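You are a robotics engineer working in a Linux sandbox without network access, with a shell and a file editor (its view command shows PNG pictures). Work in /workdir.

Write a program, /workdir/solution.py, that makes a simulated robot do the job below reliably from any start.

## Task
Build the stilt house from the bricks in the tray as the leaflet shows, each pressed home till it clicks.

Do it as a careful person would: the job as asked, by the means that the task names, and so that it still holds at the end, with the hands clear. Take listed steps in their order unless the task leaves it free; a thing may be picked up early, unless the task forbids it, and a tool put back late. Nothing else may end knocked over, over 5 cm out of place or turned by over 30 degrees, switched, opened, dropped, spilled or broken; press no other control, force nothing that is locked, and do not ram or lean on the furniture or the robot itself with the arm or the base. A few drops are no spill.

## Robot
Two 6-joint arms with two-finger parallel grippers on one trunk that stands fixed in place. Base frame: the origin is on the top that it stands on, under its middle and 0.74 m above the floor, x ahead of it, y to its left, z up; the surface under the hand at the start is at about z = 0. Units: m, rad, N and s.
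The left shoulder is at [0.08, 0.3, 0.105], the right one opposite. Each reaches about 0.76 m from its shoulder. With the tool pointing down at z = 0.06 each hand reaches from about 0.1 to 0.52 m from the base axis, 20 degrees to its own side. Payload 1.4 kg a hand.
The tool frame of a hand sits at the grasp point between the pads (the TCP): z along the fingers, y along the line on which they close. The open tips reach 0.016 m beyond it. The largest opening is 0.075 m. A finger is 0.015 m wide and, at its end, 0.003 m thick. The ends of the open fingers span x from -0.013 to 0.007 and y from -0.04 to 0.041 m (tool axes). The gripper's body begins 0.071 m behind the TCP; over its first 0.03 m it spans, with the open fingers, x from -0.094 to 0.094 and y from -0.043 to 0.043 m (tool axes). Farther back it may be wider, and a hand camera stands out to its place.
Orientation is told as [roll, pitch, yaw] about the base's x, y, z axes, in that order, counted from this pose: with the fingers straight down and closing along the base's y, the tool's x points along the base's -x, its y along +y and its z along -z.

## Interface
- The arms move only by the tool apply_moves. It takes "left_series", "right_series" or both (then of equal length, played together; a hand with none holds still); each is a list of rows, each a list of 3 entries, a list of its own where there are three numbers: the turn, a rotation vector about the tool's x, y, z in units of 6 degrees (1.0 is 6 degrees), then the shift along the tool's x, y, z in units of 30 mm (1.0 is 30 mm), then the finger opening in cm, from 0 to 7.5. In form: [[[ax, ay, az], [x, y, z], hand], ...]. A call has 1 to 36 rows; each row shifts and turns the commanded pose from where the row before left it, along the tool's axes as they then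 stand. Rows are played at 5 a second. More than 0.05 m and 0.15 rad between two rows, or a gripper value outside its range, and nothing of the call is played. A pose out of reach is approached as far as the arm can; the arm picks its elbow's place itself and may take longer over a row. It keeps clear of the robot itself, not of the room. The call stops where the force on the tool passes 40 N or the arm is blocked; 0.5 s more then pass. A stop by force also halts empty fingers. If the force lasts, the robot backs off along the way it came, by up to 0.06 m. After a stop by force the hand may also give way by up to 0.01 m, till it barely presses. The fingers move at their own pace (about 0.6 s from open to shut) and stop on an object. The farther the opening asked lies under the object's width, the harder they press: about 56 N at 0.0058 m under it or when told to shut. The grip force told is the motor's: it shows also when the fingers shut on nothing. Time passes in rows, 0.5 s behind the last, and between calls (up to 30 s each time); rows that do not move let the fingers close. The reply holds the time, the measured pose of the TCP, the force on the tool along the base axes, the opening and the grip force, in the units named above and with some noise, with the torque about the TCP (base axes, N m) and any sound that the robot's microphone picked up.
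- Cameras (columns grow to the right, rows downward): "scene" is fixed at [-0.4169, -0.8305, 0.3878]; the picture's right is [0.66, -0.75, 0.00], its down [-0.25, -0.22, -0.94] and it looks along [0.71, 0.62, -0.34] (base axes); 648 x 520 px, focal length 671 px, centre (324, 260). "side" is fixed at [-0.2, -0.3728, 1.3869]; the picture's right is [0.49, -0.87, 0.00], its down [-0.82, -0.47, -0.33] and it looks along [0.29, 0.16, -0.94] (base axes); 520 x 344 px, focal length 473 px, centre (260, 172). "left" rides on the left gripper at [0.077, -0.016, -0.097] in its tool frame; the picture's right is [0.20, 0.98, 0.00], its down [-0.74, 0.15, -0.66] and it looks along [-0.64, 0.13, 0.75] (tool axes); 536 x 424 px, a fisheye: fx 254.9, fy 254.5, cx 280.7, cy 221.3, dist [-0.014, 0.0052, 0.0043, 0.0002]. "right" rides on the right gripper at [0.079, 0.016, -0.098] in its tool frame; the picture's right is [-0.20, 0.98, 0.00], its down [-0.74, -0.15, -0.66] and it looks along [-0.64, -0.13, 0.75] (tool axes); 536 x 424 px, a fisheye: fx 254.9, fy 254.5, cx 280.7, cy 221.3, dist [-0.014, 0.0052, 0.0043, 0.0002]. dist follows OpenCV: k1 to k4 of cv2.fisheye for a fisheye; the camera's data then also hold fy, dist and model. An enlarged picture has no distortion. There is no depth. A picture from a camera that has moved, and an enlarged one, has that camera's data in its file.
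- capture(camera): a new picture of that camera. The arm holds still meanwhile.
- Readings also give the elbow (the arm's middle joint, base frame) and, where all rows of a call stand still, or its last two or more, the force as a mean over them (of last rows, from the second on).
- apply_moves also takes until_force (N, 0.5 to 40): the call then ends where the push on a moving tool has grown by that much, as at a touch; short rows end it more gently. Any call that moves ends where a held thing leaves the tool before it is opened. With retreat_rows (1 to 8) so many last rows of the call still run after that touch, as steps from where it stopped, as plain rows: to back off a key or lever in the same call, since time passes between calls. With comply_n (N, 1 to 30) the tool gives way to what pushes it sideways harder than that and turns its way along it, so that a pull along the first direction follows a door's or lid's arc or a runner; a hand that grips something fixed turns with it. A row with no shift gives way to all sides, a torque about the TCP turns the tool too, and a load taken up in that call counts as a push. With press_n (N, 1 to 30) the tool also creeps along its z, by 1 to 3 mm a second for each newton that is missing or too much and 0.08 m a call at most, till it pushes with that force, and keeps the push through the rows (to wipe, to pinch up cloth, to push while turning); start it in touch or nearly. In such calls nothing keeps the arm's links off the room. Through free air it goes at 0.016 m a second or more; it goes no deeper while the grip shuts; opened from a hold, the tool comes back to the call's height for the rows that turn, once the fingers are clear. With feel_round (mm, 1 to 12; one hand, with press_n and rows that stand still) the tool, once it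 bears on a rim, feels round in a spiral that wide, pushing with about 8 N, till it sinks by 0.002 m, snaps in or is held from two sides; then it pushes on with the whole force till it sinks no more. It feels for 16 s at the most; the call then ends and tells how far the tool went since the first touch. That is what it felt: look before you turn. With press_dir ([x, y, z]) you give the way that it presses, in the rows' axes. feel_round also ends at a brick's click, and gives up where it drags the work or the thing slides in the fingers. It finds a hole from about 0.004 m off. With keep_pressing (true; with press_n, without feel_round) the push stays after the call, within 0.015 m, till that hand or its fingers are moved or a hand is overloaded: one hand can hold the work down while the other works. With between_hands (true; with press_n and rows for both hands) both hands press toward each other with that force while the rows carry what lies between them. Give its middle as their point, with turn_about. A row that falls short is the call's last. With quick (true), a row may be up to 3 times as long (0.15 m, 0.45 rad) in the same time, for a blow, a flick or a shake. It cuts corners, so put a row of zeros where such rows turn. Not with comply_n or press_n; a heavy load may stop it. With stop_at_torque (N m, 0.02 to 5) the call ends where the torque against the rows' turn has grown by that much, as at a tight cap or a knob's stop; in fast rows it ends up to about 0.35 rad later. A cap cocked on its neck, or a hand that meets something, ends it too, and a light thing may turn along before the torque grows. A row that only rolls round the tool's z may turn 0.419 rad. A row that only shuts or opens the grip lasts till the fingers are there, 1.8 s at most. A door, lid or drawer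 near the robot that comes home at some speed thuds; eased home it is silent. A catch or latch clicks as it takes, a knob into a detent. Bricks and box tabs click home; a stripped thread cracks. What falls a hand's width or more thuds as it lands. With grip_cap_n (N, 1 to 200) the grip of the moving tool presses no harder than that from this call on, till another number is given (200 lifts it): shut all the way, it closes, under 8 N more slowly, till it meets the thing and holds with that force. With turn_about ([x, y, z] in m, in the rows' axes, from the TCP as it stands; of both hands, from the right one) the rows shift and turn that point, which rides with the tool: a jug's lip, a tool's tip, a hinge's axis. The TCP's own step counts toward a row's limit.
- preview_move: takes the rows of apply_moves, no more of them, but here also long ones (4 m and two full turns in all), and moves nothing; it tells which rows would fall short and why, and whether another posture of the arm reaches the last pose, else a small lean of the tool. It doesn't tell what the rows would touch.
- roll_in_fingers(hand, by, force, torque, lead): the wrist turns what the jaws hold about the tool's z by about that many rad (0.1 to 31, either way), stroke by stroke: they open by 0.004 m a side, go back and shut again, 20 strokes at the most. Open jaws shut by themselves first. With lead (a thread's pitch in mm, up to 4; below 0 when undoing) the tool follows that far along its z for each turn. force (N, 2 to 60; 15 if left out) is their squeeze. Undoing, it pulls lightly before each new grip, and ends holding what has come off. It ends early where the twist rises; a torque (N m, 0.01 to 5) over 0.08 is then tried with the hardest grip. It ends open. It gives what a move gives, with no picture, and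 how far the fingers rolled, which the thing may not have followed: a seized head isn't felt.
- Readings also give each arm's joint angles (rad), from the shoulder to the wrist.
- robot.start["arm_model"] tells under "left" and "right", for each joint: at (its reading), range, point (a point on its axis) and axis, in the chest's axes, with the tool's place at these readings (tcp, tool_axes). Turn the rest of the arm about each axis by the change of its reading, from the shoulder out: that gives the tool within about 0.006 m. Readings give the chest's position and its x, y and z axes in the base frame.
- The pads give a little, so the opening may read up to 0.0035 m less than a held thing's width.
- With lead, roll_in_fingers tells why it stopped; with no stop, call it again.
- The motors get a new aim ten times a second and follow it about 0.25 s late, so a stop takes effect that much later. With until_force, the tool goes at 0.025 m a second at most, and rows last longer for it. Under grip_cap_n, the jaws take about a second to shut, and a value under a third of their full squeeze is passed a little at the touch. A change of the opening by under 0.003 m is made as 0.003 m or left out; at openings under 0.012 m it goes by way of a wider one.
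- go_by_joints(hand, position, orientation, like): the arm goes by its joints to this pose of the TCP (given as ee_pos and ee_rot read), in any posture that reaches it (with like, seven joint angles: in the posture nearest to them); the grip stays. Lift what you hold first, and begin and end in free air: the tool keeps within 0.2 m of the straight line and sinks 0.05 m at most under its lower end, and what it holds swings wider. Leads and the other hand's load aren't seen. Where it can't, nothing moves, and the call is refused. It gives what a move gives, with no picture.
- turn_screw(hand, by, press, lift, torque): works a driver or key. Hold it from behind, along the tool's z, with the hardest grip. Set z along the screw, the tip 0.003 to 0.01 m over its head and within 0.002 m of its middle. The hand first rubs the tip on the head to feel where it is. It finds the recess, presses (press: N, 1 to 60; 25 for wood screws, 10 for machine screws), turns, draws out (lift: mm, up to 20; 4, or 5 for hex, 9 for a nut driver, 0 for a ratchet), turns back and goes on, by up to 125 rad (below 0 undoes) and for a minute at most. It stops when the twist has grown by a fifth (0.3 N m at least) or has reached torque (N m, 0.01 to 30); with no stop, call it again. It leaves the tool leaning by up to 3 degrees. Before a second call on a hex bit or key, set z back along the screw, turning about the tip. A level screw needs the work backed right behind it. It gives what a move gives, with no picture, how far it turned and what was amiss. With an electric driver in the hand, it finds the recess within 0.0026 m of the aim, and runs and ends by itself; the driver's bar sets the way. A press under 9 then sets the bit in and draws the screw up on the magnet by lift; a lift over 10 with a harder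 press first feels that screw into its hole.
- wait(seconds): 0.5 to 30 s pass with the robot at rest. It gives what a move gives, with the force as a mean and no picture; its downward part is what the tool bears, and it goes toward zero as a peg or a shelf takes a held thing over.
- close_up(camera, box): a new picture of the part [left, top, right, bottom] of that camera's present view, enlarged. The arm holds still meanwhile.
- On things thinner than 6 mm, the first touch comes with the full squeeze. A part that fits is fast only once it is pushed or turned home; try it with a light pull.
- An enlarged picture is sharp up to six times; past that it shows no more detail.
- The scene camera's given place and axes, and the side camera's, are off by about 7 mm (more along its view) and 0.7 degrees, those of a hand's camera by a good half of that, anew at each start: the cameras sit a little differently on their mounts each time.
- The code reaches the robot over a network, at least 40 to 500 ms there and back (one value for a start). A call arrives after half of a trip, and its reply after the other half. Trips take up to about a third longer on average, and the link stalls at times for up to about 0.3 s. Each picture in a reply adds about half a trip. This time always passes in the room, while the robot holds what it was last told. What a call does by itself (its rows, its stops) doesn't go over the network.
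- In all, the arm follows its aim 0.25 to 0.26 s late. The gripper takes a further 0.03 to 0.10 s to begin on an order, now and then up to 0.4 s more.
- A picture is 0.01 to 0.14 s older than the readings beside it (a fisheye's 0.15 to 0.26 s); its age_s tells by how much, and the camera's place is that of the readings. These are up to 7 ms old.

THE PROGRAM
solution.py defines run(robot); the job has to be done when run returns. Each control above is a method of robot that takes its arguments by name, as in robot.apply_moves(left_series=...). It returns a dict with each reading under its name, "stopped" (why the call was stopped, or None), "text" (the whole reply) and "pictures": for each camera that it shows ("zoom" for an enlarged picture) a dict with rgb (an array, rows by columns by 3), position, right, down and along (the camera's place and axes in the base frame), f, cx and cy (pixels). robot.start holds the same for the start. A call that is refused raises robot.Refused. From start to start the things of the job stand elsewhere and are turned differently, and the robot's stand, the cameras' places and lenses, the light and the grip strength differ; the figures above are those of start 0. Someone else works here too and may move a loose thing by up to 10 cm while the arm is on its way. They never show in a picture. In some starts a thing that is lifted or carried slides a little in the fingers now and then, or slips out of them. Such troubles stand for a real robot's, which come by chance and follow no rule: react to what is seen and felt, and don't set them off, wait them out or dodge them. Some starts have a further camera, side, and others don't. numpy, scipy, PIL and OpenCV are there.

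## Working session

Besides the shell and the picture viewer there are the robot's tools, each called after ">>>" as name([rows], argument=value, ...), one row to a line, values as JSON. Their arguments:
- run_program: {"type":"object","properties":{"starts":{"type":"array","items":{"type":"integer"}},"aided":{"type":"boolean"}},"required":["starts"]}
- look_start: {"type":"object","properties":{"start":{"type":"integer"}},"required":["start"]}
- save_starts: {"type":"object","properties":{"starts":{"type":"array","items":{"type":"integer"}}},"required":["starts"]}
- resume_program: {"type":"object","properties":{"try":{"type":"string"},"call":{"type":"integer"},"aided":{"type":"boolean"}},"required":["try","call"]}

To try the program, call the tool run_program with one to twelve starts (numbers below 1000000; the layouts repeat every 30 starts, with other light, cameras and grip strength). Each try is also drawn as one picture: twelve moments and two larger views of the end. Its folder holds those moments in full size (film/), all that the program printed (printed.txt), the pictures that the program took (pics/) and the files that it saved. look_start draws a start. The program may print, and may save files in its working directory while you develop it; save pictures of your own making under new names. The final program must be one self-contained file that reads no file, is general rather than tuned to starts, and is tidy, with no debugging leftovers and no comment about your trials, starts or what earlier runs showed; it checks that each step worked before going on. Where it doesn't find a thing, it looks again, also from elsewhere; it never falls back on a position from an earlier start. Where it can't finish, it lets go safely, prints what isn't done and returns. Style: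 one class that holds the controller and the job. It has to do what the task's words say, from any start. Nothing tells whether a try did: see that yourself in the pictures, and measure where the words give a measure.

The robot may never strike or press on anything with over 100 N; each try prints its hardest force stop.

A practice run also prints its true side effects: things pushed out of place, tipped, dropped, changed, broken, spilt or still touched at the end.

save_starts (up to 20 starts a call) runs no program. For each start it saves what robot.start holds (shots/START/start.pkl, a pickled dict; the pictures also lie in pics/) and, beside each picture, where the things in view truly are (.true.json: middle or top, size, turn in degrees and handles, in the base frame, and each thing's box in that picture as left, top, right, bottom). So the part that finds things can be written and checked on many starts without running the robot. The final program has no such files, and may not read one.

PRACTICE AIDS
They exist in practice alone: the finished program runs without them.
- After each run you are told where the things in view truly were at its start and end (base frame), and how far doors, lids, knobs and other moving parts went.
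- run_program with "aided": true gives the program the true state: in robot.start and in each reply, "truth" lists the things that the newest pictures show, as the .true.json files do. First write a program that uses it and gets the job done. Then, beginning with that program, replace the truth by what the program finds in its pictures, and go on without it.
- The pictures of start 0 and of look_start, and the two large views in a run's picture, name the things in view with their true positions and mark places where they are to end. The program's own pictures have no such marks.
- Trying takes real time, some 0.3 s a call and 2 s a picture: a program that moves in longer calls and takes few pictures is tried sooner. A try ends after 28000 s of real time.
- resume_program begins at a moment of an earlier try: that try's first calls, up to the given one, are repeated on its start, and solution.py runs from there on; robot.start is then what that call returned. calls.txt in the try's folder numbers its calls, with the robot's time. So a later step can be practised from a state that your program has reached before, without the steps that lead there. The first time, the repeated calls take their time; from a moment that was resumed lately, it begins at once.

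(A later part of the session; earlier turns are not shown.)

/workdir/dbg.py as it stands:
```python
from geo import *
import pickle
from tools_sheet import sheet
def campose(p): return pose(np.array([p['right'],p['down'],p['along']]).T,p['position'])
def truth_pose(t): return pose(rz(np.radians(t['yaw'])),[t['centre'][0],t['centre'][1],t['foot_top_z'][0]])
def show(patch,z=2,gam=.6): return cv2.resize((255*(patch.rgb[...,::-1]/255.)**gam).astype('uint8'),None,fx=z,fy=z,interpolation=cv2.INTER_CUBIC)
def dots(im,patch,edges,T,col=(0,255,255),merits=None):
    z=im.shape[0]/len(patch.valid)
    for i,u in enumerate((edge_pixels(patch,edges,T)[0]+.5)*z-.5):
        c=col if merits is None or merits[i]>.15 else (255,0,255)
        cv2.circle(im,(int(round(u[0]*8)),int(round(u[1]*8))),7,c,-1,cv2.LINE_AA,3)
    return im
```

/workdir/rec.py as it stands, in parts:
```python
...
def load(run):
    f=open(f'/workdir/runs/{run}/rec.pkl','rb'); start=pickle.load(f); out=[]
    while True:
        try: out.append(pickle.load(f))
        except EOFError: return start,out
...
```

```bash
cd /workdir && cat see.py plan.py
```

```text
from body import *

KINDS = list(SHAPES)
# The house as the leaflet shows it, step by step: kind, the middle's column and row on the base
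# (columns from the left, rows from the back), the height in plates and the quarter turns.
STEPS = [("brown", 1.5, 0.5, 0, 0), ("brown", 5.5, 0.5, 0, 0), ("brown", 1.5, 4.5, 0, 0), ("brown", 5.5, 4.5, 0, 0),
         ("beige", 2, 2.5, 3, 1), ("beige", 5, 2.5, 3, 1),
         ("white", 3.5, 0, 4, 0), ("white", 3.5, 3, 4, 0),
         ("yellow", 1, 1.5, 4, 1), ("yellow", 6, 1.5, 4, 1),
         ("red", 2, 1.5, 10, 2), ("red", 5, 1.5, 10, 0),
         ("black", 3.5, 1.5, 13, 1), ("grey", 3.5, 6.5, 0, 3), ("blue", 6.5, 6.5, 0, 0)]
HOUSE = [(kind, pose(rz(turns * np.pi / 2), ((column - 3.5) * PITCH, (3.5 - row) * PITCH, (1 + level) * PLATE)))
         for kind, column, row, level, turns in STEPS]
LYING = (0.004, 0.004, 0.1, 0.03, 0.03, 0.002)


class Seer(Controller):
    def __init__(self, robot):
        super().__init__(robot)
        self.base = self.tray = None
        self.built = [(SHAPES["green"], EYE)]
        self.parts = []

    def snapshot(self, arm):
        return self.view_of(arm, self.robot.capture(camera=arm.name)["pictures"][arm.name])

    def floor(self, point):
        """The height of the tray or the table at a point."""
        return TRAY if (np.abs(apply(inverse(self.tray), point)[:2]) < TRAY_HALF).all() else 0.0

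    def house(self):
        return [] if self.base is None else placed(self.built, self.base)

    def loose(self, but=None):
        return [(part.shape, part.T) for part in self.parts if part is not but]

    def missing(self, kind):
        wanted = [k for k, _ in HOUSE[len(self.built) - 1:]].count(kind)
        return wanted - [part.kind for part in self.parts].count(kind)

    def scan(self, arm, farthest=0.42):
        """Look round from here: forget the loose parts that have gone and find those that are not known."""
        view = self.snapshot(arm)
        free = usable(view, self.house() + ROBOT + [(LEAFLET, self.tray)])
        names = colour_names(view, free)

        def share(part):
            """How much of a part is in view, and how much of that has its colour."""
            away = norm(part.T[:3, 3] - view.camera[:3, 3])
            nearer = [(shape, T) for shape, T in self.loose(part) if norm(T[:3, 3] - view.camera[:3, 3]) < away]
            area = cover(view, [(part.shape, part.T)]) > 0
            seen = names[area & (free > cover(view, nearer))] == KINDS.index(part.kind)
            return len(seen) / (area.sum() + 1) * (away < farthest), seen.sum() / (len(seen) + 1)

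        def stays(part):
            seen, same = share(part)
            return seen < 0.6 or same > 0.2 or self.fit(view, [(part.shape, EYE)], part.T, LYING, 0.014).score > 0.3

        self.parts = list(filter(stays, self.parts))
        for kind in ("red", "blue", "yellow", "brown", "black", "grey", "beige", "white"):
            shape, mask = SHAPES[kind], (names == KINDS.index(kind)) & (free > 0)
            for _ in range(8):
                known = cv2.dilate(cover(view, self.loose()), np.ones((7, 7), np.uint8))
                outlines = blobs(mask & (known == 0), 120)
                if not outlines:
                    break
                blob = cv2.fillPoly(0 * free, outlines[:1], 1) > 0
                centre = on_level(view, np.argwhere(blob).mean(0)[::-1], TRAY + 0.6 * shape.height)[0]
                size = blob.sum() / (cover(view, [(shape, shift(*centre[:2]))]).sum() + 1)
                spread = norm(on_level(view, outlines[0], centre[2]) - centre).max() - norm(shape.half)
                part = None
                if 0.3 < size < 4 and spread < 0.07 and norm(centre - view.camera[:3, 3]) < farthest:
                    part = self.identify(arm, view, kind, centre, 0.012 + np.clip(max(spread, 0.03 - 0.04 * size), 0, 0.03))
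                part and log('      blob',kind,(centre*1e3).round(),'size %.2f spread %.3f'%(size,spread),part and ('%.2f'%part.score,part.T[2,2].round(1),np.round(share(part),2)))
                if part and part.score > 0.25 and share(part)[0] > 0.6 and share(part)[1] > 0.4:
                    self.parts = [p for p in self.parts if norm(p.T[:3, 3] - part.T[:3, 3]) > 0.014] + [part]
                else:
                    mask &= ~blob

    def identify(self, arm, view, kind, centre, reach):
        """The likeliest pose of a part of this kind near a point."""
        shape, fits = SHAPES[kind], []
        view = self.look(arm, centre, norm(shape.half) + reach + 0.015) or view
        for rest in shape.rests:
            turns = np.arange(0, 2 * np.pi / (1 if fits else shape.turns), np.radians(9))
            fits.append((self.fit(view, [(shape, rest)], shift(*centre[:2], self.floor(centre)), LYING, reach, turns,
                                  self.house() + self.loose()), rest))
            if fits[0][0].score > 0.4 or self.missing(kind) <= 0:
                break
        fit, rest = max(fits, key=lambda f: (f[0].score - 0.18) * f[0].count)
        return NS(kind=kind, shape=shape, T=fit.T @ rest, score=fit.score)
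from see import *

TABLE = box((-1, 2), (-2, 2), (-0.1, 0))
# Loose parts may stand anywhere below this; hands travel above it.
CLUTTER = box((-1, 2), (-2, 2), (-0.1, 0.046))


def hand_pose(point, low, turn, lean):
    """The tool's pose with its pads over a point and its tips at a height, leaning toward its camera."""
    R = rz(turn) @ ry(-lean) @ DOWN
    tip = np.r_[point[:2] + 0.005 * R[:2, 2], low + 0.0065 * abs(np.sin(lean))]
    return pose(R, tip - TIP * R[:, 2])


def building_grips(kind):
    """The ways to hold a part while it is pressed home: the tool's pose in its frame, the width and a cost."""
    shape, grips = SHAPES[kind], []

    def add(across, x, low, cost, leans=(0, 14), width=None):
        for turn in (0, np.pi):
            for lean in leans:
                T = hand_pose(np.array([x, 0]), low, turn + np.pi / 2 * (across == "x"), np.radians(lean))
                grips.append(NS(T=T, width=width or 2 * shape.half[int(across == "y")], cost=cost + abs(lean) / 30,
                                on_studs=bool(width)))

    if kind in ("brown", "blue"):
        for across in "xy":
            add(across, 0, 0.007, 0, (0, 14, 27))
    elif kind == "grey":
        add("y", -0.003, 0.006, 0)
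        add("y", 0.002, 0.006, 0, (27,))
    elif kind == "red":
        add("y", 0.003, 0.003, 0)
    elif shape.window:
        add("y", 0, shape.height - 0.01, 0)
        add("x", 0, shape.height - 0.012, 0.8)
    else:
        add("y", 0, 0.0015, 0)
        add("y", 0, PLATE + 0.0016, 1.5, (0,), 2 * (shape.studs[-1, 1] + STUD_RADIUS))
    return grips


def carrying_grips(part):
    """The ways to take up a part as it lies, in the same form."""
    shape, grips = part.shape, []
    centre, corners = apply(part.T, shape.centre), apply(part.T, shape.corners)
    floor, top = corners[:, 2].min(), corners[:, 2].max() - STUD_HEIGHT * upright(part.T)
    low = floor + max(0.0015, (top - floor - 0.011) * (0.3 if shape.slope else 1))
    for axis in (0, 1):
        if abs(part.T[2, axis]) > 0.2 or shape.half[axis] > 0.033:
            continue
        turn = np.arctan2(part.T[1, axis], part.T[0, axis]) - np.pi / 2
        way = rz(turn)[:, 0]
        room = max(0, np.ptp(corners @ way) / 2 - 0.01)
        for along in {a for a in (0, 0.005, -0.005, 0.018, -0.018, room, -room) if abs(a) <= room}:
            for lean in (0, 15, -15, 30, -25, 44) if upright(part.T) else (38, 44, 50, -32, -38, -44):
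                for flip in (0, np.pi):
                    T = hand_pose(centre + along * way, 0.0015 + floor if shape.slope and axis == 0 else low, turn + flip, np.radians(lean))
                    cost = 25 * abs(along) + abs(lean) / 40 + 0.3 * (shape.half[axis] > 0.03) + 0.5 * (shape.slope and axis == 0)
                    grips.append(NS(T=inverse(part.T) @ T, width=2 * shape.half[axis], cost=cost, on_studs=False))
    return sorted(grips, key=lambda grip: grip.cost)


def better_rests(part, grip):
    """The poses over the origin in which a part in this grip can be let go, to end upright or nearer to it."""
    if upright(part.T):
        return [EYE]
    axis, poses = grip.T[:3, 1], []
    for rest in (T for rest in part.shape.rests for T in alike(part.shape, rest)):
        if rest[2, 2] > part.T[2, 2] + 0.5 and abs(rest[2, :3] @ axis) < 0.1:
            for short in (0, 0.2, -0.2):
                T = rest @ pose(rotation(short * axis))
                T = shift(*-apply(T, part.shape.centre)[:2], -lowest(part.shape, T)) @ T
                if -(T @ grip.T)[2, 2] > 0.55 and apply(T @ grip.T, [(-0.094, 0, -0.046), (0.1, 0, -0.085)])[:, 2].min() > 0.004:
                    poses.append(T)
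                    break
    return poses


def cheapest(plans):
    return min(filter(None, plans), key=lambda plan: plan.cost, default=None)


def bearing(arm, point):
    """The direction of a point from an arm's foot."""
    return np.arctan2(*(point - foot(arm.side))[1::-1])


class Planner(Seer):
    # ------------------------------------------------------------ planning

    def fixtures(self):
        return ROBOT + [(shape, self.tray) for shape in RIMS + [LEAFLET] if self.tray is not None]

    def things(self, but=None):
        """All that a hand has to keep clear of, except the table and the tray's floor."""
        return self.fixtures() + self.house() + self.loose(but)

    def posture(self, arm, T, room=0.05):
        """The posture for a tool pose if the arm has room to spare there."""
        if joint_room(backward(arm.side, T)) > room - 0.2:
            q = joints_for(arm, T)
            if joint_room(q) > room:
                return q

    def above(self, arm, T, rise):
        """The posture with the tool raised over T; it leans outward where the wrist can't keep it as it is."""
        T, tilt = shift(z=rise) @ T, rotation(-0.015 * rz(bearing(arm, T[:3, 3]))[:, 1])
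        for _ in range(50):
            q = self.posture(arm, T, 0.03)
            if q is not None:
                return q
            T = pose(tilt @ T[:3, :3], T[:3, 3])
        raise RuntimeError("a place is out of reach")

    def hand_at(self, arm, T, opening):
        """Balls that stand for the hand."""
        return moved_balls(T, arm.points[:, :4] + np.outer(arm.points[:, 4], (0, opening / 2, 0, 0)))

    def room(self, arm, q, solids, enough=0.015):
        """How far the hand and what it holds are from solids at a posture."""
        tool, held = true_tool(arm.side, q, arm.errors), arm.held
        balls = self.hand_at(arm, tool, held.width if held else max(arm.width, arm.opening))
        if held:
            balls = np.vstack([balls, moved_balls(tool @ held.T, outline_points(held.shape))])
        return clearance(balls, solids, enough)

    def reach(self, arm, T, width, solids, gaps, floor=0):
        """How the empty hand can be at T round a thing of this width: the opening and a cost, or None."""
        q = self.posture(arm, T)
        if q is None or self.posture(arm, shift(z=0.008) @ T, 0.03) is None:
            return None
        if clearance(self.hand_at(arm, T, width), solids + [(TABLE, shift(z=floor))], 0.004) < 0.0007:
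            return None
        gaps = np.minimum(gaps, (0.075 - width) / 2)
        rooms = [min(g, clearance(self.hand_at(arm, T, width + 2 * g), solids, 0.006)) for g in gaps]
        best = int(np.argmax(rooms))
        if rooms[best] < 0.0009:
            return None
        return NS(opening=width + 2 * gaps[best], cost=0.003 / rooms[best] + 0.08 / joint_room(q) + 0.2 * abs(q[5]))

    def ways_in(self, arm, kind, place, built, base, others):
        """The good grips with which an arm can set a part into its place, each with the part's pose there."""
        ways, house = [], placed(built, base)
        for grip in building_grips(kind):
            for T in alike(SHAPES[kind], place):
                tool = base @ T @ grip.T
                how = self.reach(arm, tool, grip.width, self.fixtures() + house + others,
                                 (0.0017,) if grip.on_studs else (0.005, 0.0035, 0.002))
                if how:
                    eye = inverse(tool @ arm.mount)
                    points = apply(eye @ base @ T, SHAPES[kind].corners)
                    blind = np.any([hidden(shape, eye @ P, points) for shape, P in house], 0).mean()
                    cost = grip.cost + how.cost + 4 * blind + 10 * (blind > 0.5)
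                    ways.append(NS(arm=arm, grip=grip, place=T, opening=how.opening, cost=cost))
        ways.sort(key=lambda way: way.cost)
        return [way for way in ways if way.cost < ways[0].cost + 1.5]

    def choose_front(self):
        """Turn the plan on the square base so that every step is within easy reach."""
        def cost(base):
            built, total = self.built[:1], 0
            for kind, place in HOUSE:
                ways = self.ways_in(self.right, kind, place, built, base, [])
                total, built = total + (ways[0].cost if ways else 30), built + [(SHAPES[kind], place)]
            return total

        self.base = min(alike(SHAPES["green"], self.base), key=cost)

    def way_to_take(self, arm, part, grip, T=None):
        T, gaps = part.T if T is None else T, (0.004, 0.003) if grip.on_studs else (0.007, 0.005, 0.0035, 0.0025)
        return self.reach(arm, T @ grip.T, grip.width, self.things(part), gaps, lowest(part.shape, T))

    def plan_direct(self, parts, ways):
        """The best part to take and set in at once: the part, the way in and the opening for taking it."""
        plans = []
        for part in parts:
            for way in ways if upright(part.T) else ():
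                how = self.way_to_take(way.arm, part, way.grip)
                if how:
                    plans.append(NS(part=part, arm=way.arm, grip=way.grip, way=way, opening=how.opening, cost=way.cost + how.cost))
        return cheapest(plans)

    def free_spots(self, part, shunned):
        """Points in and before the tray where a part has room, the roomiest and nearest first."""
        solids, spots = self.things(part), []
        for point in apply(self.tray, [(x, y, 0) for x in np.arange(-0.25, 0.12, 0.02) for y in np.arange(-0.35, 0.36, 0.02)]):
            point[2] = self.floor(point)
            room = clearance(np.array([np.r_[point[:2], point[2] + 0.002, 0]]), solids, 0.09)
            room = min(room, clearance(np.array([np.r_[point[:2], TRAY + 0.002, 0.025]]), self.house() + shunned, 0.09))
            if room > part.shape.half.min() + 0.008 and point[0] > 0.11:
                spots.append((norm(point - part.T[:3, 3]) * 2 - 20 * min(room - norm(part.shape.half), 0.02) + 0.3 * (point[2] == 0), point))
        return [point for _, point in sorted(spots, key=lambda spot: spot[0])]

    def ways_to_carry(self, part):
        """The best few ways for each arm to take a part up, each with a pose in which it can be let go."""
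        takes = []
        for arm in self.arms:
            found = (NS(arm=arm, grip=grip, rest=rest, opening=how.opening, cost=grip.cost + how.cost + 0.5 * (arm is self.left) - 3 * rest[2, 2])
                     for grip in carrying_grips(part) for rest in better_rests(part, grip)
                     for how in [self.way_to_take(arm, part, grip)] if how)
            takes += islice(found, 8)
        return sorted(takes, key=lambda take: take.cost)

    def plan_move(self, part, takes, ways=(), shunned=()):
        """How to set a part down elsewhere, if need be so that one of these ways in can take it from there."""
        outline, solids, plans = outline_points(part.shape), self.things(part), []
        for point in self.free_spots(part, list(shunned)) if takes else ():
            for turn in np.arange(0, 2 * np.pi, np.pi / 6):
                spot = pose(rz(turn), point)
                handy = [take for take in takes if joint_room(backward(take.arm.side, spot @ take.rest @ take.grip.T)) > 0.05]
                if not handy or ways and not any(joint_room(backward(way.arm.side, spot @ way.grip.T)) > 0.1 for way in ways):
                    continue
                if clearance(moved_balls(spot @ handy[0].rest, outline), solids) < 0.009:
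                    continue
                after = [way.cost + how.cost for way in ways[:4] for how in [self.way_to_take(way.arm, part, way.grip, spot)] if how]
                for take in handy if after or not ways else ():
                    there = self.way_to_take(take.arm, part, take.grip, spot @ take.rest)
                    if there:
                        plans.append(NS(part=part, arm=take.arm, grip=take.grip, way=None, opening=take.opening, spot=spot @ take.rest,
                                        release=there.opening, cost=take.cost + there.cost + min(after, default=0)))
                        break
            if len(plans) > 15:
                break
        return cheapest(plans)

    def ways_for(self, kind, place):
        return (self.ways_in(self.right, kind, place, self.built, self.base, self.loose())
                or self.ways_in(self.left, kind, place, self.built, self.base, self.loose()))

    def plan_step(self, kind, place):
        """What to do next for a step: set a part in, or else set it down where and as it can be taken better."""
        ways, parts = self.ways_for(kind, place), [part for part in self.parts if part.kind == kind]
        return ways and (self.plan_direct(parts, ways)
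                         or cheapest(self.plan_move(part, self.ways_to_carry(part), ways) for part in parts if upright(part.T))
                         or cheapest(self.plan_move(part, self.ways_to_carry(part)) for part in parts if not upright(part.T)))

    def plan_clearing(self, kind, place):
        """How to move a part that stands in the way of a step."""
        points = [part.T[:3, 3] for part in self.parts if part.kind == kind]
        if points and not self.ways_for(kind, place):
            points = [(self.base @ place)[:3, 3]]
        pairs = [(norm((part.T[:3, 3] - point)[:2]) - norm(part.shape.half), part, point) for part in self.parts for point in points]
        for away, part, point in sorted(pairs, key=lambda pair: pair[0]):
            if away < 0.09 and norm(part.T[:3, 3] - point) > 0:
                plan = self.plan_move(part, self.ways_to_carry(part), shunned=[(drum(*point[:2], 0.08, (0, 0.1)), EYE)])
                if plan:
                    return plan
```

```bash
cd /workdir && sed -n 1,260p job.py
```

```text
from plan import *

# Poses for looking round: bearing from the arm's foot (toward the middle), distance, height and outward lean.
SURVEY = [(-55, 0.2, 0.15, 0), (0, 0.2, 0.15, 0), (55, 0.2, 0.15, 0), (42, 0.3, 0.18, 15), (0, 0.3, 0.18, 15), (-45, 0.3, 0.18, 15)]
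FAR_SURVEY = [(bearing, 0.42, 0.2, 38) for bearing in (-60, -30, 0, 30)] + [(85, 0.18, 0.16, 0), (-95, 0.2, 0.16, 0)]
# Views of the base plate for learning an arm's errors: distance, roll, outward lean and sideward lean.
LESSONS = [(0.23, 0, 0, 0), (0.22, 70, 0, 0), (0.25, 20, 25, 15), (0.22, -70, 0, 0), (0.2, -15, -8, -12)]
# A turn of three joints that leaves the fingertips nearly where they are.
SWING = np.array([0.022, 0, 0, 0, 0.04, 0.045])
DROP = 0.022
FORCES, HARDEST = (6, 12, 18, 24, 29, 33), 33.5
ON_HOUSE = (0.004, 0.004, 0.03, 0.01, 0.01, 0.003)


class Builder(Planner):
    # ------------------------------------------------------------ getting about

    def polar(self, arm, degrees, distance, height, lean):
        turn = rz(arm.side * np.radians(degrees))
        return joints_for(arm, pose(turn @ ry(-np.radians(lean)) @ DOWN, foot(arm.side) + turn @ (distance, 0, height)))

    def routes(self, arm, goal):
        """Postures by which to go from here to a goal, the simplest first."""
        def raised(q, rise):
            return [self.above(arm, true_tool(arm.side, q, arm.errors), rise)] if rise else []

        ends, near = (arm.q, goal), self.polar(arm, 0, 0.19, 0.17, 5)
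        for rise, draw_in in ((0, 0), (0.025, 0), (0.05, 0), (0.08, 0), (0, 1), (0.04, 1), (0.12, 0), (0.08, 1)):
            a, b = (raised(q, rise) + [np.r_[q[0], near[1:5], q[5]]] * draw_in for q in ends)
            yield a + b[::-1]
        for i in range(400):
            a, b = (raised(q, 0.03 * (i % 2)) for q in ends)
            via = self.random.uniform(np.minimum(*ends), np.maximum(*ends)) + self.random.normal(0, 0.15 + i / 1500, 6)
            if joint_room(via) > 0.03:
                yield a + [via] + b

    def travel(self, arm, goal):
        """Go to a posture through free air, over or round what stands in the way."""
        solids = self.things() + [(CLUTTER, EYE)]
        need = min(0.009, self.room(arm, arm.q, solids), self.room(arm, goal, solids)) - 0.0015
        for route in self.routes(arm, goal):
            ways = list(map(sweep, [arm.q] + route, route + [goal]))
            if all(self.room(arm, q, solids) > need for way in [route] + ways for q in way):
                return self.follow(arm, ways, hold=1)
        raise RuntimeError("there is no free way")

    def column(self, arm, T, aside=(0, 0, 0)):
        """Postures from T up to where the hand can travel; they give way to one side as they rise."""
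        solids, way = self.things() + [(CLUTTER, EYE)], []
        for rise in np.arange(0, 0.17, 0.005):
            way.append(self.above(arm, shift(*np.multiply(aside, min(2.5, rise / DROP))) @ T, rise))
            if rise > DROP and self.room(arm, way[-1], solids) > 0.009:
                break
        return np.array(way)

    def rise(self, arm, aside=(0, 0, 0)):
        self.follow(arm, [self.column(arm, self.tool(arm), aside)], pace=0.5, hold=1)

    def park(self, arm):
        goal = self.polar(arm, *SURVEY[0])
        if np.abs(goal - arm.q).max() > 0.2:
            self.travel(arm, goal)

    def use(self, arm):
        """Get the other arm out of this one's way."""
        self.park(self.left if arm is self.right else self.right)

    def viewpoint(self, arm, point, distance, roll=0, lean=0, sideward=0):
        """A posture from which the camera sees a point clear of the fingers, as near to the asked one as can be."""
        solids = self.things() + [(CLUTTER, EYE)]
        for away in distance + np.arange(0, 0.25, 0.04):
            for more in sorted(range(-24, 46, 6), key=abs):
                R = rz(bearing(arm, point)) @ ry(-np.radians(lean + more)) @ rx(np.radians(sideward)) @ rz(np.radians(roll)) @ DOWN
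                q = self.posture(arm, pose(R, point - R @ (away * np.array([-0.29, 0, 0.957]) + arm.mount[:3, 3])))
                if q is not None and self.room(arm, q, solids, 0.03) > 0.02:
                    return q
        raise RuntimeError("a place can't be seen")

    def way_down(self, arm, T):
        """How to come down to T with nothing brushed and every joint kept running: a sideward start and a swing."""
        goal, top, solids = self.above(arm, T, 0), self.above(arm, T, DROP), self.things()
        ways = []
        for turn in heading(self.base) + np.arange(8) * np.pi / 4:
            aside = 0.005 * rz(turn)[:, 0]
            for sign in (1, -1):
                swing = self.above(arm, shift(*aside) @ T, DROP) - top + sign * SWING
                rooms = [self.room(arm, self.stage(goal, top, swing, f), solids, 0.003) for f in (0, 0.3, 0.6, 0.78)]
                merit = np.minimum(np.abs(top + swing - goal) / 0.025, 1).sum() + 1000 * sum(rooms) + 3000 * min(0, *rooms)
                ways.append(NS(aside=aside, swing=swing, merit=merit))
        return max(ways, key=lambda way: way.merit)

    def stage(self, goal, top, swing, done):
        return goal + (top - goal) * (1 - done) + swing * max(0, 1 - 1.15 * done)

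    def descend(self, arm, T, down, skid=0):
        """Come down to T in one even move, in which friction holds each joint back by a known amount."""
        down.goal, top = self.above(arm, T, 0), self.above(arm, T, DROP)
        self.follow(arm, [line(arm.side, arm.q, top + down.swing)], pace=0.6)
        down.joints = (down.goal > top + down.swing).astype(int), range(6)
        arm.lean = arm.lag[down.joints] + skid
        self.play(arm, [self.stage(down.goal, top, down.swing, done) + arm.lean * (1 if done else 0.7)
                        for done in (0, 0.3, 0.6, 0.82, 0.95, 1, 1)])

    def learn_lag(self, arm, down):
        """Learn from a descent through free air how far each joint stays behind."""
        arm.lag[down.joints] = np.clip(arm.lag[down.joints] + 0.5 * (down.goal - arm.q), -0.04, 0.04)

    def learn_skid(self, arm, down):
        """Learn from a descent that ended on the studs how far to the side it landed."""
        reached = forward(arm.side, arm.q)
        reached[2, 3] = forward(arm.side, down.goal)[2, 3]
        arm.skid = np.clip(arm.skid + 0.5 * (down.goal - backward(arm.side, reached)), -0.02, 0.02)

    def push(self, arm, T, point, force):
        """Hold the tool at T while it pushes down through a point in the room."""
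        q = self.above(arm, T, 0)
        lead = force * leverage(arm.side, q, apply(inverse(T), point)) * GIVE
        arm.lean = arm.lag.mean(0) + np.clip(lead / 0.02, -1, 1) * np.ptp(arm.lag, axis=0) / 2
        self.play(arm, [*np.linspace(arm.command, q + lead + arm.lean, 4)[1:], q + lead + arm.lean])
        log('   push', force, self.reply.get('heard'), self.reply[arm.name + '_ft_force'], self.reply[arm.name + '_torque'], 'tilt', gap(T, self.tool(arm)) * 1e3)
        return self.reply[arm.name + "_ft_force"][2]

    # ------------------------------------------------------------ getting ready

    def tour(self, arm, stops):
        """Go to each of these poses for looking round that can be reached."""
        self.use(arm)
        arm.opening = 0
        for stop in stops:
            with suppress(RuntimeError):
                self.travel(arm, self.polar(arm, *stop))
                yield

    def sight_base(self, arm):
        """Find the bare base plate from here: the view and the fit."""
        wide = self.snapshot(arm)
        for _, rough in green_patches(wide)[:2]:
            view = self.look(arm, rough[:3, 3], 0.115) or wide
            for outline, guess in green_patches(view)[:1]:
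                guess = fit_outline(view, SHAPES["green"], outline, guess)
                fit = self.fit(view, self.built[:1], guess, [0.04] * 3 + [0.01] * 3, 0.005, depths=(-0.03, -0.015, 0, 0.015, 0.03))
                log('   sight %.2f' % fit.score, (fit.T[:3, 3] * 1e3).round(), gap(guess, fit.T) * 1e3)
                overlay('sight', fit)
                if fit.score > 0.38:
                    return view, fit
        raise RuntimeError("the base plate can't be seen")

    def learn_arm(self, arm, point):
        """Learn an arm's errors from views of the base plate, which lies near a point."""
        base, arm.opening, arm.sightings = self.base, 0.075, []
        for lesson in LESSONS if arm is self.right else LESSONS[::2]:
            with suppress(RuntimeError):
                self.travel(arm, self.viewpoint(arm, point, *lesson))
                view, fit = self.sight_base(arm)
                if base is None or arm is self.right and norm((fit.T - base)[:2, 3]) > 0.025:
                    base, arm.sightings = pose(rz(heading(fit.T)), (*fit.T[:2, 3], TRAY)), []
                T = min(alike(SHAPES["green"], fit.T), key=lambda T: norm(gap(base, T)[:3]))
                arm.sightings.append((view.q, inverse(view.camera) @ T))
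                base = self.calibrate(arm, base, 0.05 if arm is self.right else 1e-4)
                point = base[:3, 3]
        log('errors', arm.name, len(arm.sightings), (arm.errors * 1e3).round(1), point * 1e3)
        if arm is self.right:
            self.base = base

    def find_house(self, arm):
        """Look for the house from above, round where it was."""
        for distance, roll in ((0.24, 0), (0.3, 50), (0.34, -50)):
            with suppress(RuntimeError):
                self.travel(arm, self.viewpoint(arm, self.base[:3, 3], distance, roll))
                view, held = self.snapshot(arm), self.carried(arm)
                green = [on_level(view, outline, 0.01)[:, :2] for outline in blobs(greens(view, held + [(LEAFLET, self.tray)]), 100)]
                green = [points for points in green if norm(points.mean(0) - self.base[:2, 3]) < 0.18]
                middle = cv2.minAreaRect(np.vstack(green).astype(np.float32))[0] if green else self.base[:2, 3]
                view = self.look(arm, (*middle, 0.02), 0.14) or view
                turns = np.arange(0, 2 * np.pi / (1 if self.built[1:] else 4), np.radians(3))
                fit = self.fit(view, self.built, pose(rz(heading(self.base)), (*middle, TRAY)), ON_HOUSE, 0.03, turns, held)
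                log('   house %.2f' % fit.score, gap(self.base, fit.T) * 1e3)
                overlay('house', fit)
                if fit.score > 0.35:
                    self.base = levelled(fit.T)
                    return
        raise RuntimeError("the house can't be found")

    def look_round(self, arms, stops):
        for arm in arms:
            for _ in self.tour(arm, stops):
                self.scan(arm)
        log('parts', [(p.kind, *(p.T[:2, 3] * 1e3).round().astype(int).tolist(), round(float(p.score), 2), round(float(p.T[2, 2]))) for p in self.parts])

    def get_ready(self):
        pictures = []
        for arm in self.arms[::-1]:
            self.use(arm)
            for stop in SURVEY:
                self.travel(arm, self.polar(arm, *stop))
                if self.find_mount(arm) > 0.5:
                    break
            pictures += [(arm, self.snapshot(arm).picture) for _ in self.tour(arm, SURVEY)]
        seen = [guess[:3, 3] for picture in pictures for _, guess in green_patches(self.view_of(*picture))[:1]]
        for point in sorted(seen, key=lambda p: sum(min(norm(p - other), 0.05) for other in seen)):
            if len(self.right.sightings) < 3:
                self.learn_arm(self.right, point)
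        if self.base is None:
            raise RuntimeError("the base plate can't be found")
        self.tray = find_tray([self.view_of(*picture) for picture in pictures], self.base[:3, 3])
        for _ in range(3):
            point = self.base[:3, 3]
            self.use(self.left)
            self.learn_arm(self.left, point)
            self.use(self.right)
            self.find_house(self.right)
            if norm(self.base[:3, 3] - point) < 0.008:
                break
        self.tray = find_tray([self.view_of(*picture) for picture in pictures], self.base[:3, 3])
        log('tray', self.tray[:2, 3] * 1e3, np.degrees(heading(self.tray)))
        self.look_round(self.arms[::-1], SURVEY)
        self.choose_front()

    # ------------------------------------------------------------ taking and setting down

    def locate(self, arm, part, reach):
        """Find a loose part exactly from close by."""
        rest = pose(part.T[:3, :3], (0, 0, part.T[2, 3] - lowest(part.shape, part.T)))
        guess = part.T @ inverse(rest)
        view = self.look(arm, apply(part.T, part.shape.centre), norm(part.shape.half) + reach + 0.018)
        fit = self.fit(view, [(part.shape, rest)], guess, (0.002, 0.002, 0.1, 0.02, 0.02, 0.002), reach,
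                       np.radians((-5, 0, 5)), self.house() + self.loose(part)) if view else NS(score=0)
        if fit.score < 0.25:
            log('   lost %.2f' % fit.score)
            self.parts = [other for other in self.parts if other is not part]
            raise RuntimeError(f"the {part.kind} part isn't where it was")
        log('   locate %.2f' % fit.score, gap(guess, fit.T) * 1e3)
        overlay('locate', fit)
        part.T = levelled(fit.T @ rest) if upright(part.T) else fit.T @ rest

    def take(self, plan):
        arm, part, grip = plan.arm, plan.part, plan.grip
        self.use(arm)
        arm.opening = plan.opening
        self.travel(arm, self.column(arm, part.T @ grip.T)[-1])
        self.scan(arm, 0.3)
        if not any(other is part for other in self.parts):
            raise RuntimeError(f"the {part.kind} part has gone")
        self.locate(arm, part, 0.014)
        how = self.way_to_take(arm, part, grip)
        if not how:
            raise RuntimeError(f"the {part.kind} part can't be taken that way")
        arm.opening = how.opening
        self.follow(arm, [line(arm.side, arm.q, self.above(arm, part.T @ grip.T, DROP))], pace=0.6, hold=1)
        self.locate(arm, part, 0.004)
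        down = self.way_down(arm, part.T @ grip.T)
        for _ in range(3):
            self.descend(arm, part.T @ grip.T, down)
            self.learn_lag(arm, down)
            off = gap(self.tool(arm), part.T @ grip.T)
            log('   at grip', off * 1e3)
            if abs(off[5]) < 0.0012 and abs(off[3]) < 0.002:
                break
        self.grip(arm, 0)
        log('   width %.1f of %.1f' % (arm.width * 1e3, grip.width * 1e3), self.reply[arm.name + '_grasp_force'])
```

```bash
cd /workdir && sed -n 260,510p job.py; cat devrun.py devlog.py lg.sh sh.py
```

```text
        log('   width %.1f of %.1f' % (arm.width * 1e3, grip.width * 1e3), self.reply[arm.name + '_grasp_force'])
        if abs(arm.width + 0.001 - grip.width) > 0.003:
            self.grip(arm, how.opening)
            raise RuntimeError(f"the {part.kind} part isn't between the fingers")
        taken = nudge(off * (0, 1, 0, 1, 0, 1)) @ inverse(grip.T)
        arm.held = NS(part=part, kind=part.kind, shape=part.shape, T=taken, taken=taken, width=grip.width, deeper=0)
        self.parts = [other for other in self.parts if other is not part]
        self.rise(arm)

    def holds(self, arm):
        return bool(arm.held) and abs(arm.width + 0.001 - arm.held.width) < 0.003

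    def carried(self, arm):
        return [(arm.held.shape, self.tool(arm) @ arm.held.T)] if arm.held else []

    def check_held(self, arm, view):
        """Find how the held part sits in the fingers."""
        held = arm.held
        if not self.holds(arm):
            raise RuntimeError(f"the {held.kind} part has slipped out")
        roll = 0.03 if held.shape.window else 0.004
        fit = self.fit(view, [(held.shape, held.taken)], view.tool, (roll, 0.1, 0.01, 0.01, 0.002, 0.01), 0.008, others=self.house())
        if fit.score < 0.2:
            raise RuntimeError(f"the {held.kind} part can't be seen in the fingers")
        slid = gap(view.tool, fit.T)
        if abs(slid[1]) < 0.035:
            fit.T = refine([(fit.patch, fit.edges)], fit.T, view.tool, (roll / 2, 0.001, 0.003, 0.01, 0.002, 0.01), (2, 2)).T
        held.T = inverse(view.tool) @ fit.T @ held.taken
        ray = apply(held.T, held.shape.centre) - arm.mount[:3, 3]
        held.T = shift(*ray / ray[2] * held.deeper) @ held.T
        fit.slid = np.r_[slid[:3], gap(view.tool, fit.T)[3:]]
        return fit

    def set_down(self, plan):
        arm, held = plan.arm, plan.arm.held
        self.travel(arm, self.column(arm, plan.spot @ inverse(held.T))[-1])
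        with suppress(RuntimeError):
            fit = self.check_held(arm, self.look(arm, apply(self.tool(arm) @ held.T, held.shape.centre), 0.07))
            log('   held %.2f' % fit.score, fit.slid * 1e3)
            overlay('held', fit)
        if not self.holds(arm):
            raise RuntimeError(f"the {held.kind} part has slipped out")
        T = shift(z=-0.0015) @ plan.spot @ inverse(held.T)
        self.descend(arm, T, self.way_down(arm, T))
        self.grip(arm, plan.release)
        held.part.T, arm.held = settled(held.shape, plan.spot), None
        self.parts.append(held.part)
        self.rise(arm)

    # ------------------------------------------------------------ building

    def fit_house(self, view, centre, radius, reach, others=()):
        """Find the house round a point of it; tells whether it is there."""
        for turns, wide in (((0,), reach), (np.radians(np.arange(-12, 13, 3)), 0.025)):
            fit = self.fit(view, self.built, levelled(self.base), ON_HOUSE, wide, turns, others, centre, radius)
            if fit.score > 0.33:
                break
        fit.moved = gap(self.base, fit.T)[2:] * 1e3
        if fit.score > 0.27:
            self.base = fit.T
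        return fit

    def measure(self, arm, place, reach=0.004):
        """The turn and shift by which the held part is off its place, from one picture of it and the house."""
        held = arm.held
        centre = (apply(self.base @ place, (0, 0, 0)) + apply(self.tool(arm) @ held.T, held.shape.centre)) / 2
        radius = max(0.06, norm(held.shape.half) + 0.025)
        view = self.look(arm, centre, radius + 0.008)
        part = self.check_held(arm, view)
        house = self.fit_house(view, centre, radius, reach, [(held.shape, view.tool @ held.T)])
        overlay('measure', part, house)
        if house.score <= 0.27:
            raise RuntimeError("the house isn't where it was")
        off = gap(self.base @ place, view.tool @ held.T)
        log('   measure %.2f %.2f' % (part.score, house.score), 'off', off * 1e3, 'slid', part.slid[[1, 3, 4, 5]] * 1e3, 'house', house.moved)
        return off

    def bearing_point(self, shape, place):
        """The middle of the studs that a part at its place sits on, in its frame."""
        studs = np.vstack([apply(inverse(place) @ T, np.c_[s.studs, np.full(len(s.studs), s.height)]) for s, T in self.built])
        return studs[(np.abs(studs) < (*shape.half, 0.001)).all(1)].mean(0)

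    def press_held(self, arm, place):
        """Push the held part home with growing force, for as long as it stays over its studs."""
        base, held = self.base, arm.held
        T, seat = base @ place @ shift(z=0.001) @ inverse(held.T), apply(base @ place, self.bearing_point(held.shape, place))
        for force in FORCES:
            felt = self.push(arm, T, seat, force)
            if "click" in self.sounds or felt > HARDEST:
                break
            off = self.measure(arm, place)
            if force > FORCES[0] and off[5] > 0.003 and norm(off[3:5]) > 0.0005:
                break
        self.push(arm, T, seat, 0)
        self.base = base

    def press_with_tips(self, arm, shape, way, point):
        """Press a part that sits on its studs with the fingertips, over a point of it."""
        R = way.grip.T[:3, :3]
        top = (0.003, 0, 0.0175) if shape is SHAPES["red"] else (*(shape.studs.mean(0) if shape.slope else point[:2]), shape.height + STUD_HEIGHT)
        T = self.base @ way.place @ pose(R, top - TIP * R[:, 2]) @ shift(z=-0.003)
        self.grip(arm, 0 if shape.window and abs(R[1, 1]) > 0.5 else 0.013)
        self.descend(arm, T, self.way_down(arm, T))
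        self.sounds = []
        for force in FORCES[1:]:
            if self.push(arm, T, apply(self.base @ way.place, top), force) > HARDEST or self.sounds:
                break
        self.push(arm, T, apply(self.base @ way.place, top), 0)
        self.rise(arm)

    def inspect(self, arm, shape, place):
        """How high a part that has been let go stands over its place; it is far if it isn't there."""
        centre, radius = apply(self.base @ place, shape.centre), max(0.06, norm(shape.half) + 0.025)
        view = self.look(arm, centre, radius + 0.015)
        house = self.fit_house(view, centre, radius, 0.007)
        fit = self.fit(view, [(shape, EYE)], self.base @ place, (0.01, 0.01, 0.005, 0.001, 0.001, 0.003), 0.004, others=self.house()[:-1])
        log('   inspect %.2f %.2f' % (fit.score, house.score), gap(self.base @ place, fit.T) * 1e3, 'house', house.moved)
        overlay('inspect', fit, house)
        return gap(self.base @ place, fit.T)[5] if fit.score > 0.3 else 1.0

    def insert(self, way):
        """Set the held part on its studs, anew till it is over them, and push it in."""
        arm, held = way.arm, way.arm.held

        def tool_at(height):
            return self.base @ way.place @ shift(z=height) @ inverse(held.T)

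        down, span = self.way_down(arm, tool_at(0.0023)), norm(held.shape.studs).max()
        self.travel(arm, self.column(arm, tool_at(0.0023), down.aside)[-1])
        self.measure(arm, way.place, 0.012)
        self.descend(arm, tool_at(0.009), down)
        self.learn_lag(arm, down)
        self.measure(arm, way.place)
        self.sounds, arm.skid = [], 0.6 * arm.skid
        for tries in range(16):
            self.descend(arm, tool_at(0.0023), down, arm.skid)
            off = self.measure(arm, way.place)
            self.learn_skid(arm, down)
            if "click" in self.sounds or off[5] < 0.003 or norm(off[3:5]) + abs(off[2]) * span < 0.0009 + 0.0002 * max(0, tries - 3):
                self.press_held(arm, way.place)
                if "click" in self.sounds:
                    return
                off = self.measure(arm, way.place)
                if off[5] < 0.0012:
                    return
                if off[5] > 0.0033:
                    held.deeper = np.clip(held.deeper + 0.7 * (off[5] - 0.0043), -0.001, 0.001)
        raise RuntimeError(f"the {held.kind} part doesn't go in")

    def set_in(self, way):
        arm, held = way.arm, way.arm.held
        point = self.bearing_point(held.shape, way.place)
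        self.insert(way)
        self.grip(arm, way.opening)
        arm.held = None
        self.built.append((held.shape, way.place))
        self.rise(arm)
        for _ in range(3):
            height = self.inspect(arm, held.shape, way.place)
            if self.sounds == ["click"] or height > 0.005:
                break
            self.press_with_tips(arm, held.shape, way, point)
        self.base = levelled(self.base)
        log('SET', held.kind, self.sounds, height)
        if self.sounds != ["click"] and height > 0.0015:
            self.built.pop()
            raise RuntimeError(f"the {held.kind} part hasn't stayed in its place")

    def put_away(self, arm):
        """Set the held part down at a free spot."""
        held = arm.held
        held.part.T = self.tool(arm) @ held.T
        grip = NS(T=inverse(held.T), width=held.width, on_studs=False)
        rest = settled(held.shape, held.part.T)
        rest = shift(*-apply(rest, held.shape.centre)[:2], -lowest(held.shape, rest)) @ rest
        plan = self.plan_move(held.part, [NS(arm=arm, grip=grip, rest=rest, opening=0, cost=0)])
        if not plan:
            raise RuntimeError("there is no room to set a part down")
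        self.set_down(plan)

    def recover(self, arm):
        """After a failed step: get the hand clear and empty, and see how things stand where it was."""
        point = self.tool(arm)[:3, 3] * (1, 1, 0)
        if not self.holds(arm):
            arm.held = None
        if self.room(arm, arm.q, self.things() + [(CLUTTER, EYE)]) < 0.006:
            self.rise(arm)
        with suppress(RuntimeError):
            self.find_house(arm)
        if arm.held:
            self.put_away(arm)
        arm.opening = 0
        for roll in (0, 60):
            self.travel(arm, self.viewpoint(arm, point, 0.2, roll))
            self.scan(arm)

    def add(self, kind, place):
        """Try, again and again, to get one part into its place; tells whether it is there."""
        searches, arm, failed = [SURVEY, FAR_SURVEY, SURVEY], self.right, False
        for _ in range(14):
            try:
                if failed or arm.held:
                    failed = False
                    self.recover(arm)
                plan = self.plan_step(kind, place) or len(searches) < 3 and self.plan_clearing(kind, place)
                log('PLAN', kind, plan and (plan.part.kind, plan.arm.name, 'direct' if plan.way else plan.spot[:2, 3] * 1e3, plan.part.T[:2, 3] * 1e3, round(plan.cost, 1), 'lean %.0f' % np.degrees(np.arccos(-plan.grip.T[2, 2]))))
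                if plan:
                    arm = plan.arm
                    self.take(plan)
                    if plan.way:
                        self.set_in(plan.way)
                        return True
                    self.set_down(plan)
                elif searches:
                    self.look_round(self.arms[::-1], searches.pop(0))
                else:
                    break
            except (RuntimeError, self.robot.Refused) as trouble:
                log('TROUBLE', trouble, self.reply['stopped'], self.reply.get('heard'))
                failed = True
        return False

    def finish(self):
        """Leave both hands empty and clear of the work."""
        for arm in self.arms:
            for step in [self.recover] * 2 * self.holds(arm) + [self.park]:
                with suppress(RuntimeError, self.robot.Refused):
                    step(arm)

    def build(self):
        try:
            self.get_ready()
        except (RuntimeError, self.robot.Refused) as trouble:
            print("The house isn't begun:", trouble)
            return self.finish()
        self.go_on()

    def go_on(self):
        for kind, place in HOUSE[len(self.built) - 1:]:
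            log('STEP', len(self.built), self)
            if not self.add(kind, place):
                break
        self.finish()
        left_over = [kind for kind, _ in HOUSE[len(self.built) - 1:]]
        print("Not built in: " + ", ".join(left_over) if left_over else "The house is built.")
import sys; sys.path.insert(0,'/workdir')
import os; os.environ['OMP_NUM_THREADS']=os.environ['OPENBLAS_NUM_THREADS']='1'
from job import *; import dev, devlog, traceback
cv2.setNumThreads(1)
RESUME=None
def run(robot):
    r=dev.Rec(robot); devlog.H.update(file=dev.LOG,robot=r,draw=dev.overlay)
    try:
        if RESUME:
            c=Builder.__new__(Builder); c.robot=r; devlog.restore(c,'/workdir/runs/%s/state_%d.pkl'%RESUME).go_on()
        else: Builder(r).build()
    except BaseException: log(traceback.format_exc())
    log('END')
"""development-only logging; build.py drops every line that holds log( or overlay("""
import time, pickle
H = dict(file=None, robot=None, draw=None)
def log(*a):
    if H['file']:
        r = H['robot']
        if a[0] == 'STEP':
            pickle.dump({k: v for k, v in a[2].__dict__.items() if k != 'robot'}, open('state_%d.pkl' % r.n, 'wb')); a = a[:2]
        print('%4d %4.0f %3.0f' % (r.n, r.clock, time.process_time()), *a, file=H['file'], flush=True)
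def overlay(name, *fits):
    if H['draw']: H['draw']('%04d_%s' % (H['robot'].n, name), *fits)
def restore(c, path):
    import geo
    c.__dict__.update(pickle.load(open(path, 'rb')))
    c.__dict__.setdefault('sounds', [])
    c.__dict__.setdefault('random', geo.np.random.default_rng(0))
    for a in c.arms: a.__dict__.setdefault('skid', geo.np.zeros(6))
    same = lambda s: next(t for t in geo.SHAPES.values() if t.edges.shape == s.edges.shape and (t.edges == s.edges).all())
    c.built = [(same(s), T) for s, T in c.built]
    for p in c.parts: p.shape = geo.SHAPES[p.kind]
    return c
#!/bin/bash
# lg.sh run [pattern] : compact log
cut -c1-${W:-190} /workdir/runs/$1/log.txt | grep -v "${X:-blob\|locate\|at grip\|width\| lag \|sight}" | sed 's/array(//g; s/np.float64//g; s/\[ */[/g; s/  */ /g' | grep "${2:-.}"
"""sh.py run n1 n2 ... : recorded pictures (numbers) or overlay files (names) side by side -> v/a.jpg"""
from rec import *; import sys,glob
run=sys.argv[1]; start,calls=load(run); ims=[]
for a in sys.argv[2:]:
    if a.isdigit():
        im=gam(pic(calls,int(a))['rgb'],.65); im=cv2.resize(im,(int(500*im.shape[1]/im.shape[0]),500)); cv2.putText(im,a,(4,20),0,.7,(0,255,255),2)
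    else: im=cv2.imread(glob.glob(f'/workdir/runs/{run}/*{a[1:]}_*.jpg')[0])
    ims.append(im)
rows=[[]]
for im in ims:
    if sum(i.shape[1] for i in rows[-1])+im.shape[1]>1650: rows.append([])
    rows[-1].append(im)
rows=[np.hstack(r) for r in rows]; W=max(r.shape[1] for r in rows)
cv2.imwrite('/workdir/v/a.jpg',np.vstack([np.pad(r,((0,0),(0,W-r.shape[1]),(0,0))) for r in rows]))
```

```bash
cd /workdir && cat rec.py dev.py; W=200 ./lg.sh 017_start103 | awk '$1>=120 && $1<=150'; sed -n 130,146p runs/017_start103/calls.txt | cut -c1-260
```

```text
from body import *
import pickle
def load(run):
    f=open(f'/workdir/runs/{run}/rec.pkl','rb'); start=pickle.load(f); out=[]
    while True:
        try: out.append(pickle.load(f))
        except EOFError: return start,out
def commands(start,calls,name='right'):
    side=1 if name=='right' else -1; T=read_tool(start,name); out=[]
    for i,(c,k,r) in enumerate(calls):
        if c=='go_by_joints' and k['hand']==name: o=k['orientation']; T=pose(rz(o[2])@ry(o[1])@rx(o[0])@DOWN,k['position'])
        elif c=='apply_moves' and name+'_series' in k:
            for w,p,g in k[name+'_series']: T=T@nudge(np.r_[np.radians(6)*np.array(w),.03*np.array(p)])
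        else: continue
        if isinstance(r,dict): out.append((i+1,backward(side,T),backward(side,read_tool(r,name)),r))
    return out
def pic(calls,n):
    p=dict(next(iter(calls[n-1][2]['pictures'].values()))); p['rgb']=cv2.imdecode(p['rgb'],1); return p
def gam(rgb,g=.7): return (255*(rgb[...,::-1]/255.)**g).astype('uint8')
"""development-only helpers: logging, recording, overlays"""
import time,pickle,os,traceback
from dbg import *
np.set_printoptions(precision=2,suppress=True,linewidth=220)
LOG=open('log.txt','w')
def log(*a): print(*a,file=LOG,flush=True)
class Rec:
    def __init__(s,robot):
        s._r=robot; s.start=robot.start; s.Refused=robot.Refused; s.n=0; s.f=open('rec.pkl','wb'); s.truth={}; s.clock=0
        pickle.dump(robot.start,s.f)
    def __getattr__(s,name):
        def f(**k):
            s.n+=1
            try: r=getattr(s._r,name)(**k)
            except s.Refused as e:
                log('REFUSED',name,e); pickle.dump((name,k,str(e)),s.f); raise
            c=dict(r)
            if 'pictures' in r: c['pictures']={a:dict(p,rgb=cv2.imencode('.png',p['rgb'])[1]) for a,p in r['pictures'].items()}
            pickle.dump((name,k,c),s.f); s.f.flush(); s.last=r; s.clock=r.get('clock',s.clock)
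            return r
        return f
def overlay(name,*fits):
    ims=[cv2.resize(dots(show(f.patch,2),f.patch,f.edges,f.T,merits=f.merits),(500,500),interpolation=cv2.INTER_AREA) for f in fits if f.count]
    if ims: cv2.imwrite(name+'.jpg',np.hstack(ims))
 128 151 16 measure 0.50 0.65 off [6.91 -1.45 -1.69 -9.69 1.49 49.64] slid [-10.01 0.11 -0.55 -0.9 ] house [-0.05 -0.01 -2.04 0.2 ]
 131 155 16 measure 0.52 0.62 off [-0.1 -1.96 2.59 -0.21 0.8 10.72] slid [-7.42 0.38 -0.48 -1.28] house [-3.96 0.68 0.71 -0.76]
 134 158 16 measure 0.49 0.62 off [-0.98 -1.2 -1.25 0.04 -0.74 3.96] slid [-8.88 0.33 -0.51 -1.19] house [-0.65 0. -0.07 0.36]
 135 160 16 push 6 None [-0.5, -1.0, 8.7] [0.02, 0.05, 0.02] tilt [0.55 -2.93 1.74 -0.77 0.14 -0.91]
 136 160 16 measure 0.50 0.62 off [-0.53 -1.77 -3.5 0.6 -0.19 2.26] slid [-8.25 0.44 -0.46 -1.33] house [1.5 0.02 0.14 -0.07]
 137 161 16 push 12 click [1.9, -0.3, 15.6] [0.06, 0.16, 0.0] tilt [-1.49 -1.04 1.77 -0.81 0.67 2.42]
 138 163 16 push 0 None [0.9, 0.1, -0.2] [0.04, -0.03, 0.03] tilt [0.57 -0.99 1.78 -0.12 -0.36 1.2 ]
 141 170 16 inspect 0.17 0.12 [3.13 -2.31 -0.61 -1.25 -1.79 -5.22] house [-4.97 -3.16 6.21 2.75]
 141 170 16 SET brown ['click'] 1.0
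 141 170 16 STEP 2
 141 170 17 PLAN brown ('brown', 'right', 'direct', [429.41, -309.67]), (2.5), 'lean 14')
 143 174 17 TROUBLE the brown part has gone None None
 146 176 18 house 0.12 [0.78 -0.32 2732.48 74.51 -55.41 -3.76]
 149 181 20 house 0.12 [-1.69 -1.05 2078.94 45.97 -25.66 -14.41]
130 154.8 s apply_moves
131 154.9 s close_up
132 156.2 s apply_moves
133 158.2 s apply_moves
134 158.3 s close_up
135 159.8 s apply_moves
136 159.9 s close_up
137 161.4 s apply_moves
138 162.8 s apply_moves
139 168.6 s apply_moves
140 170.4 s apply_moves
141 170.5 s close_up
142 173.8 s apply_moves
143 173.9 s capture
144 176.4 s apply_moves
145 176.5 s capture
146 176.6 s close_up
```

```bash
cd /workdir && cat > q.py <<'E'
"""q.py run a b : readings of calls a..b"""
from rec import *; import sys
start,calls=load(sys.argv[1]); arm=sys.argv[4] if len(sys.argv)>4 else 'right'
for n in range(int(sys.argv[2]),int(sys.argv[3])+1):
    c,k,r=calls[n-1]
    if not isinstance(r,dict): print(n,c,r); continue
    if arm+'_ee_pos' not in r: continue
    rows=k.get(arm+'_series',[])
    print(n,c[:5],len(rows),'%.1f'%rows[-1][2] if rows else '','t%.1f'%r['clock'],(np.array(r[arm+'_ee_pos'])*1e3).round(1),'F',r[arm+'_ft_force'],'w%.1f'%(r[arm+'_width']*1e3),r[arm+'_grasp_force'],r.get('heard',''),r['stopped'] or '',[(a,r[a]) for a in r if 'reach' in a] or '')
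E
python3 q.py 017_start103 133 144; python3 sh.py 017_start103 136 141 143
```

```text
133 apply 7 0.0 t158.2 [365.8 -96.9  34.4] F [-0.7, 0.4, 0.9] w30.7 57.8   
135 apply 4 0.0 t159.8 [365.8 -96.1  32.4] F [-0.5, -1.0, 8.7] w30.7 58.3   
137 apply 4 0.0 t161.4 [365.4 -95.7  29.1] F [1.9, -0.3, 15.6] w30.7 58.3 click  
138 apply 4 0.0 t162.8 [365.7 -96.9  30.3] F [0.9, 0.1, -0.2] w30.7 58.2   
139 apply 2 4.2 t168.6 [365.8 -97.1  30.4] F [0.5, -0.1, 0.6] w33.9 0.0   
140 apply 6 4.2 t170.4 [366.1 -99.4  72.4] F [0.1, -0.3, -2.7] w33.9 0.0   
142 apply 11 4.6 t173.8 [ 419.  -309.5   65.9] F [5.2, 0.9, -0.1] w33.9 0.0   
144 apply 8 4.6 t176.4 [ 366.1 -167.7  133.5] F [-4.8, -1.9, -2.0] w33.9 0.2   
```

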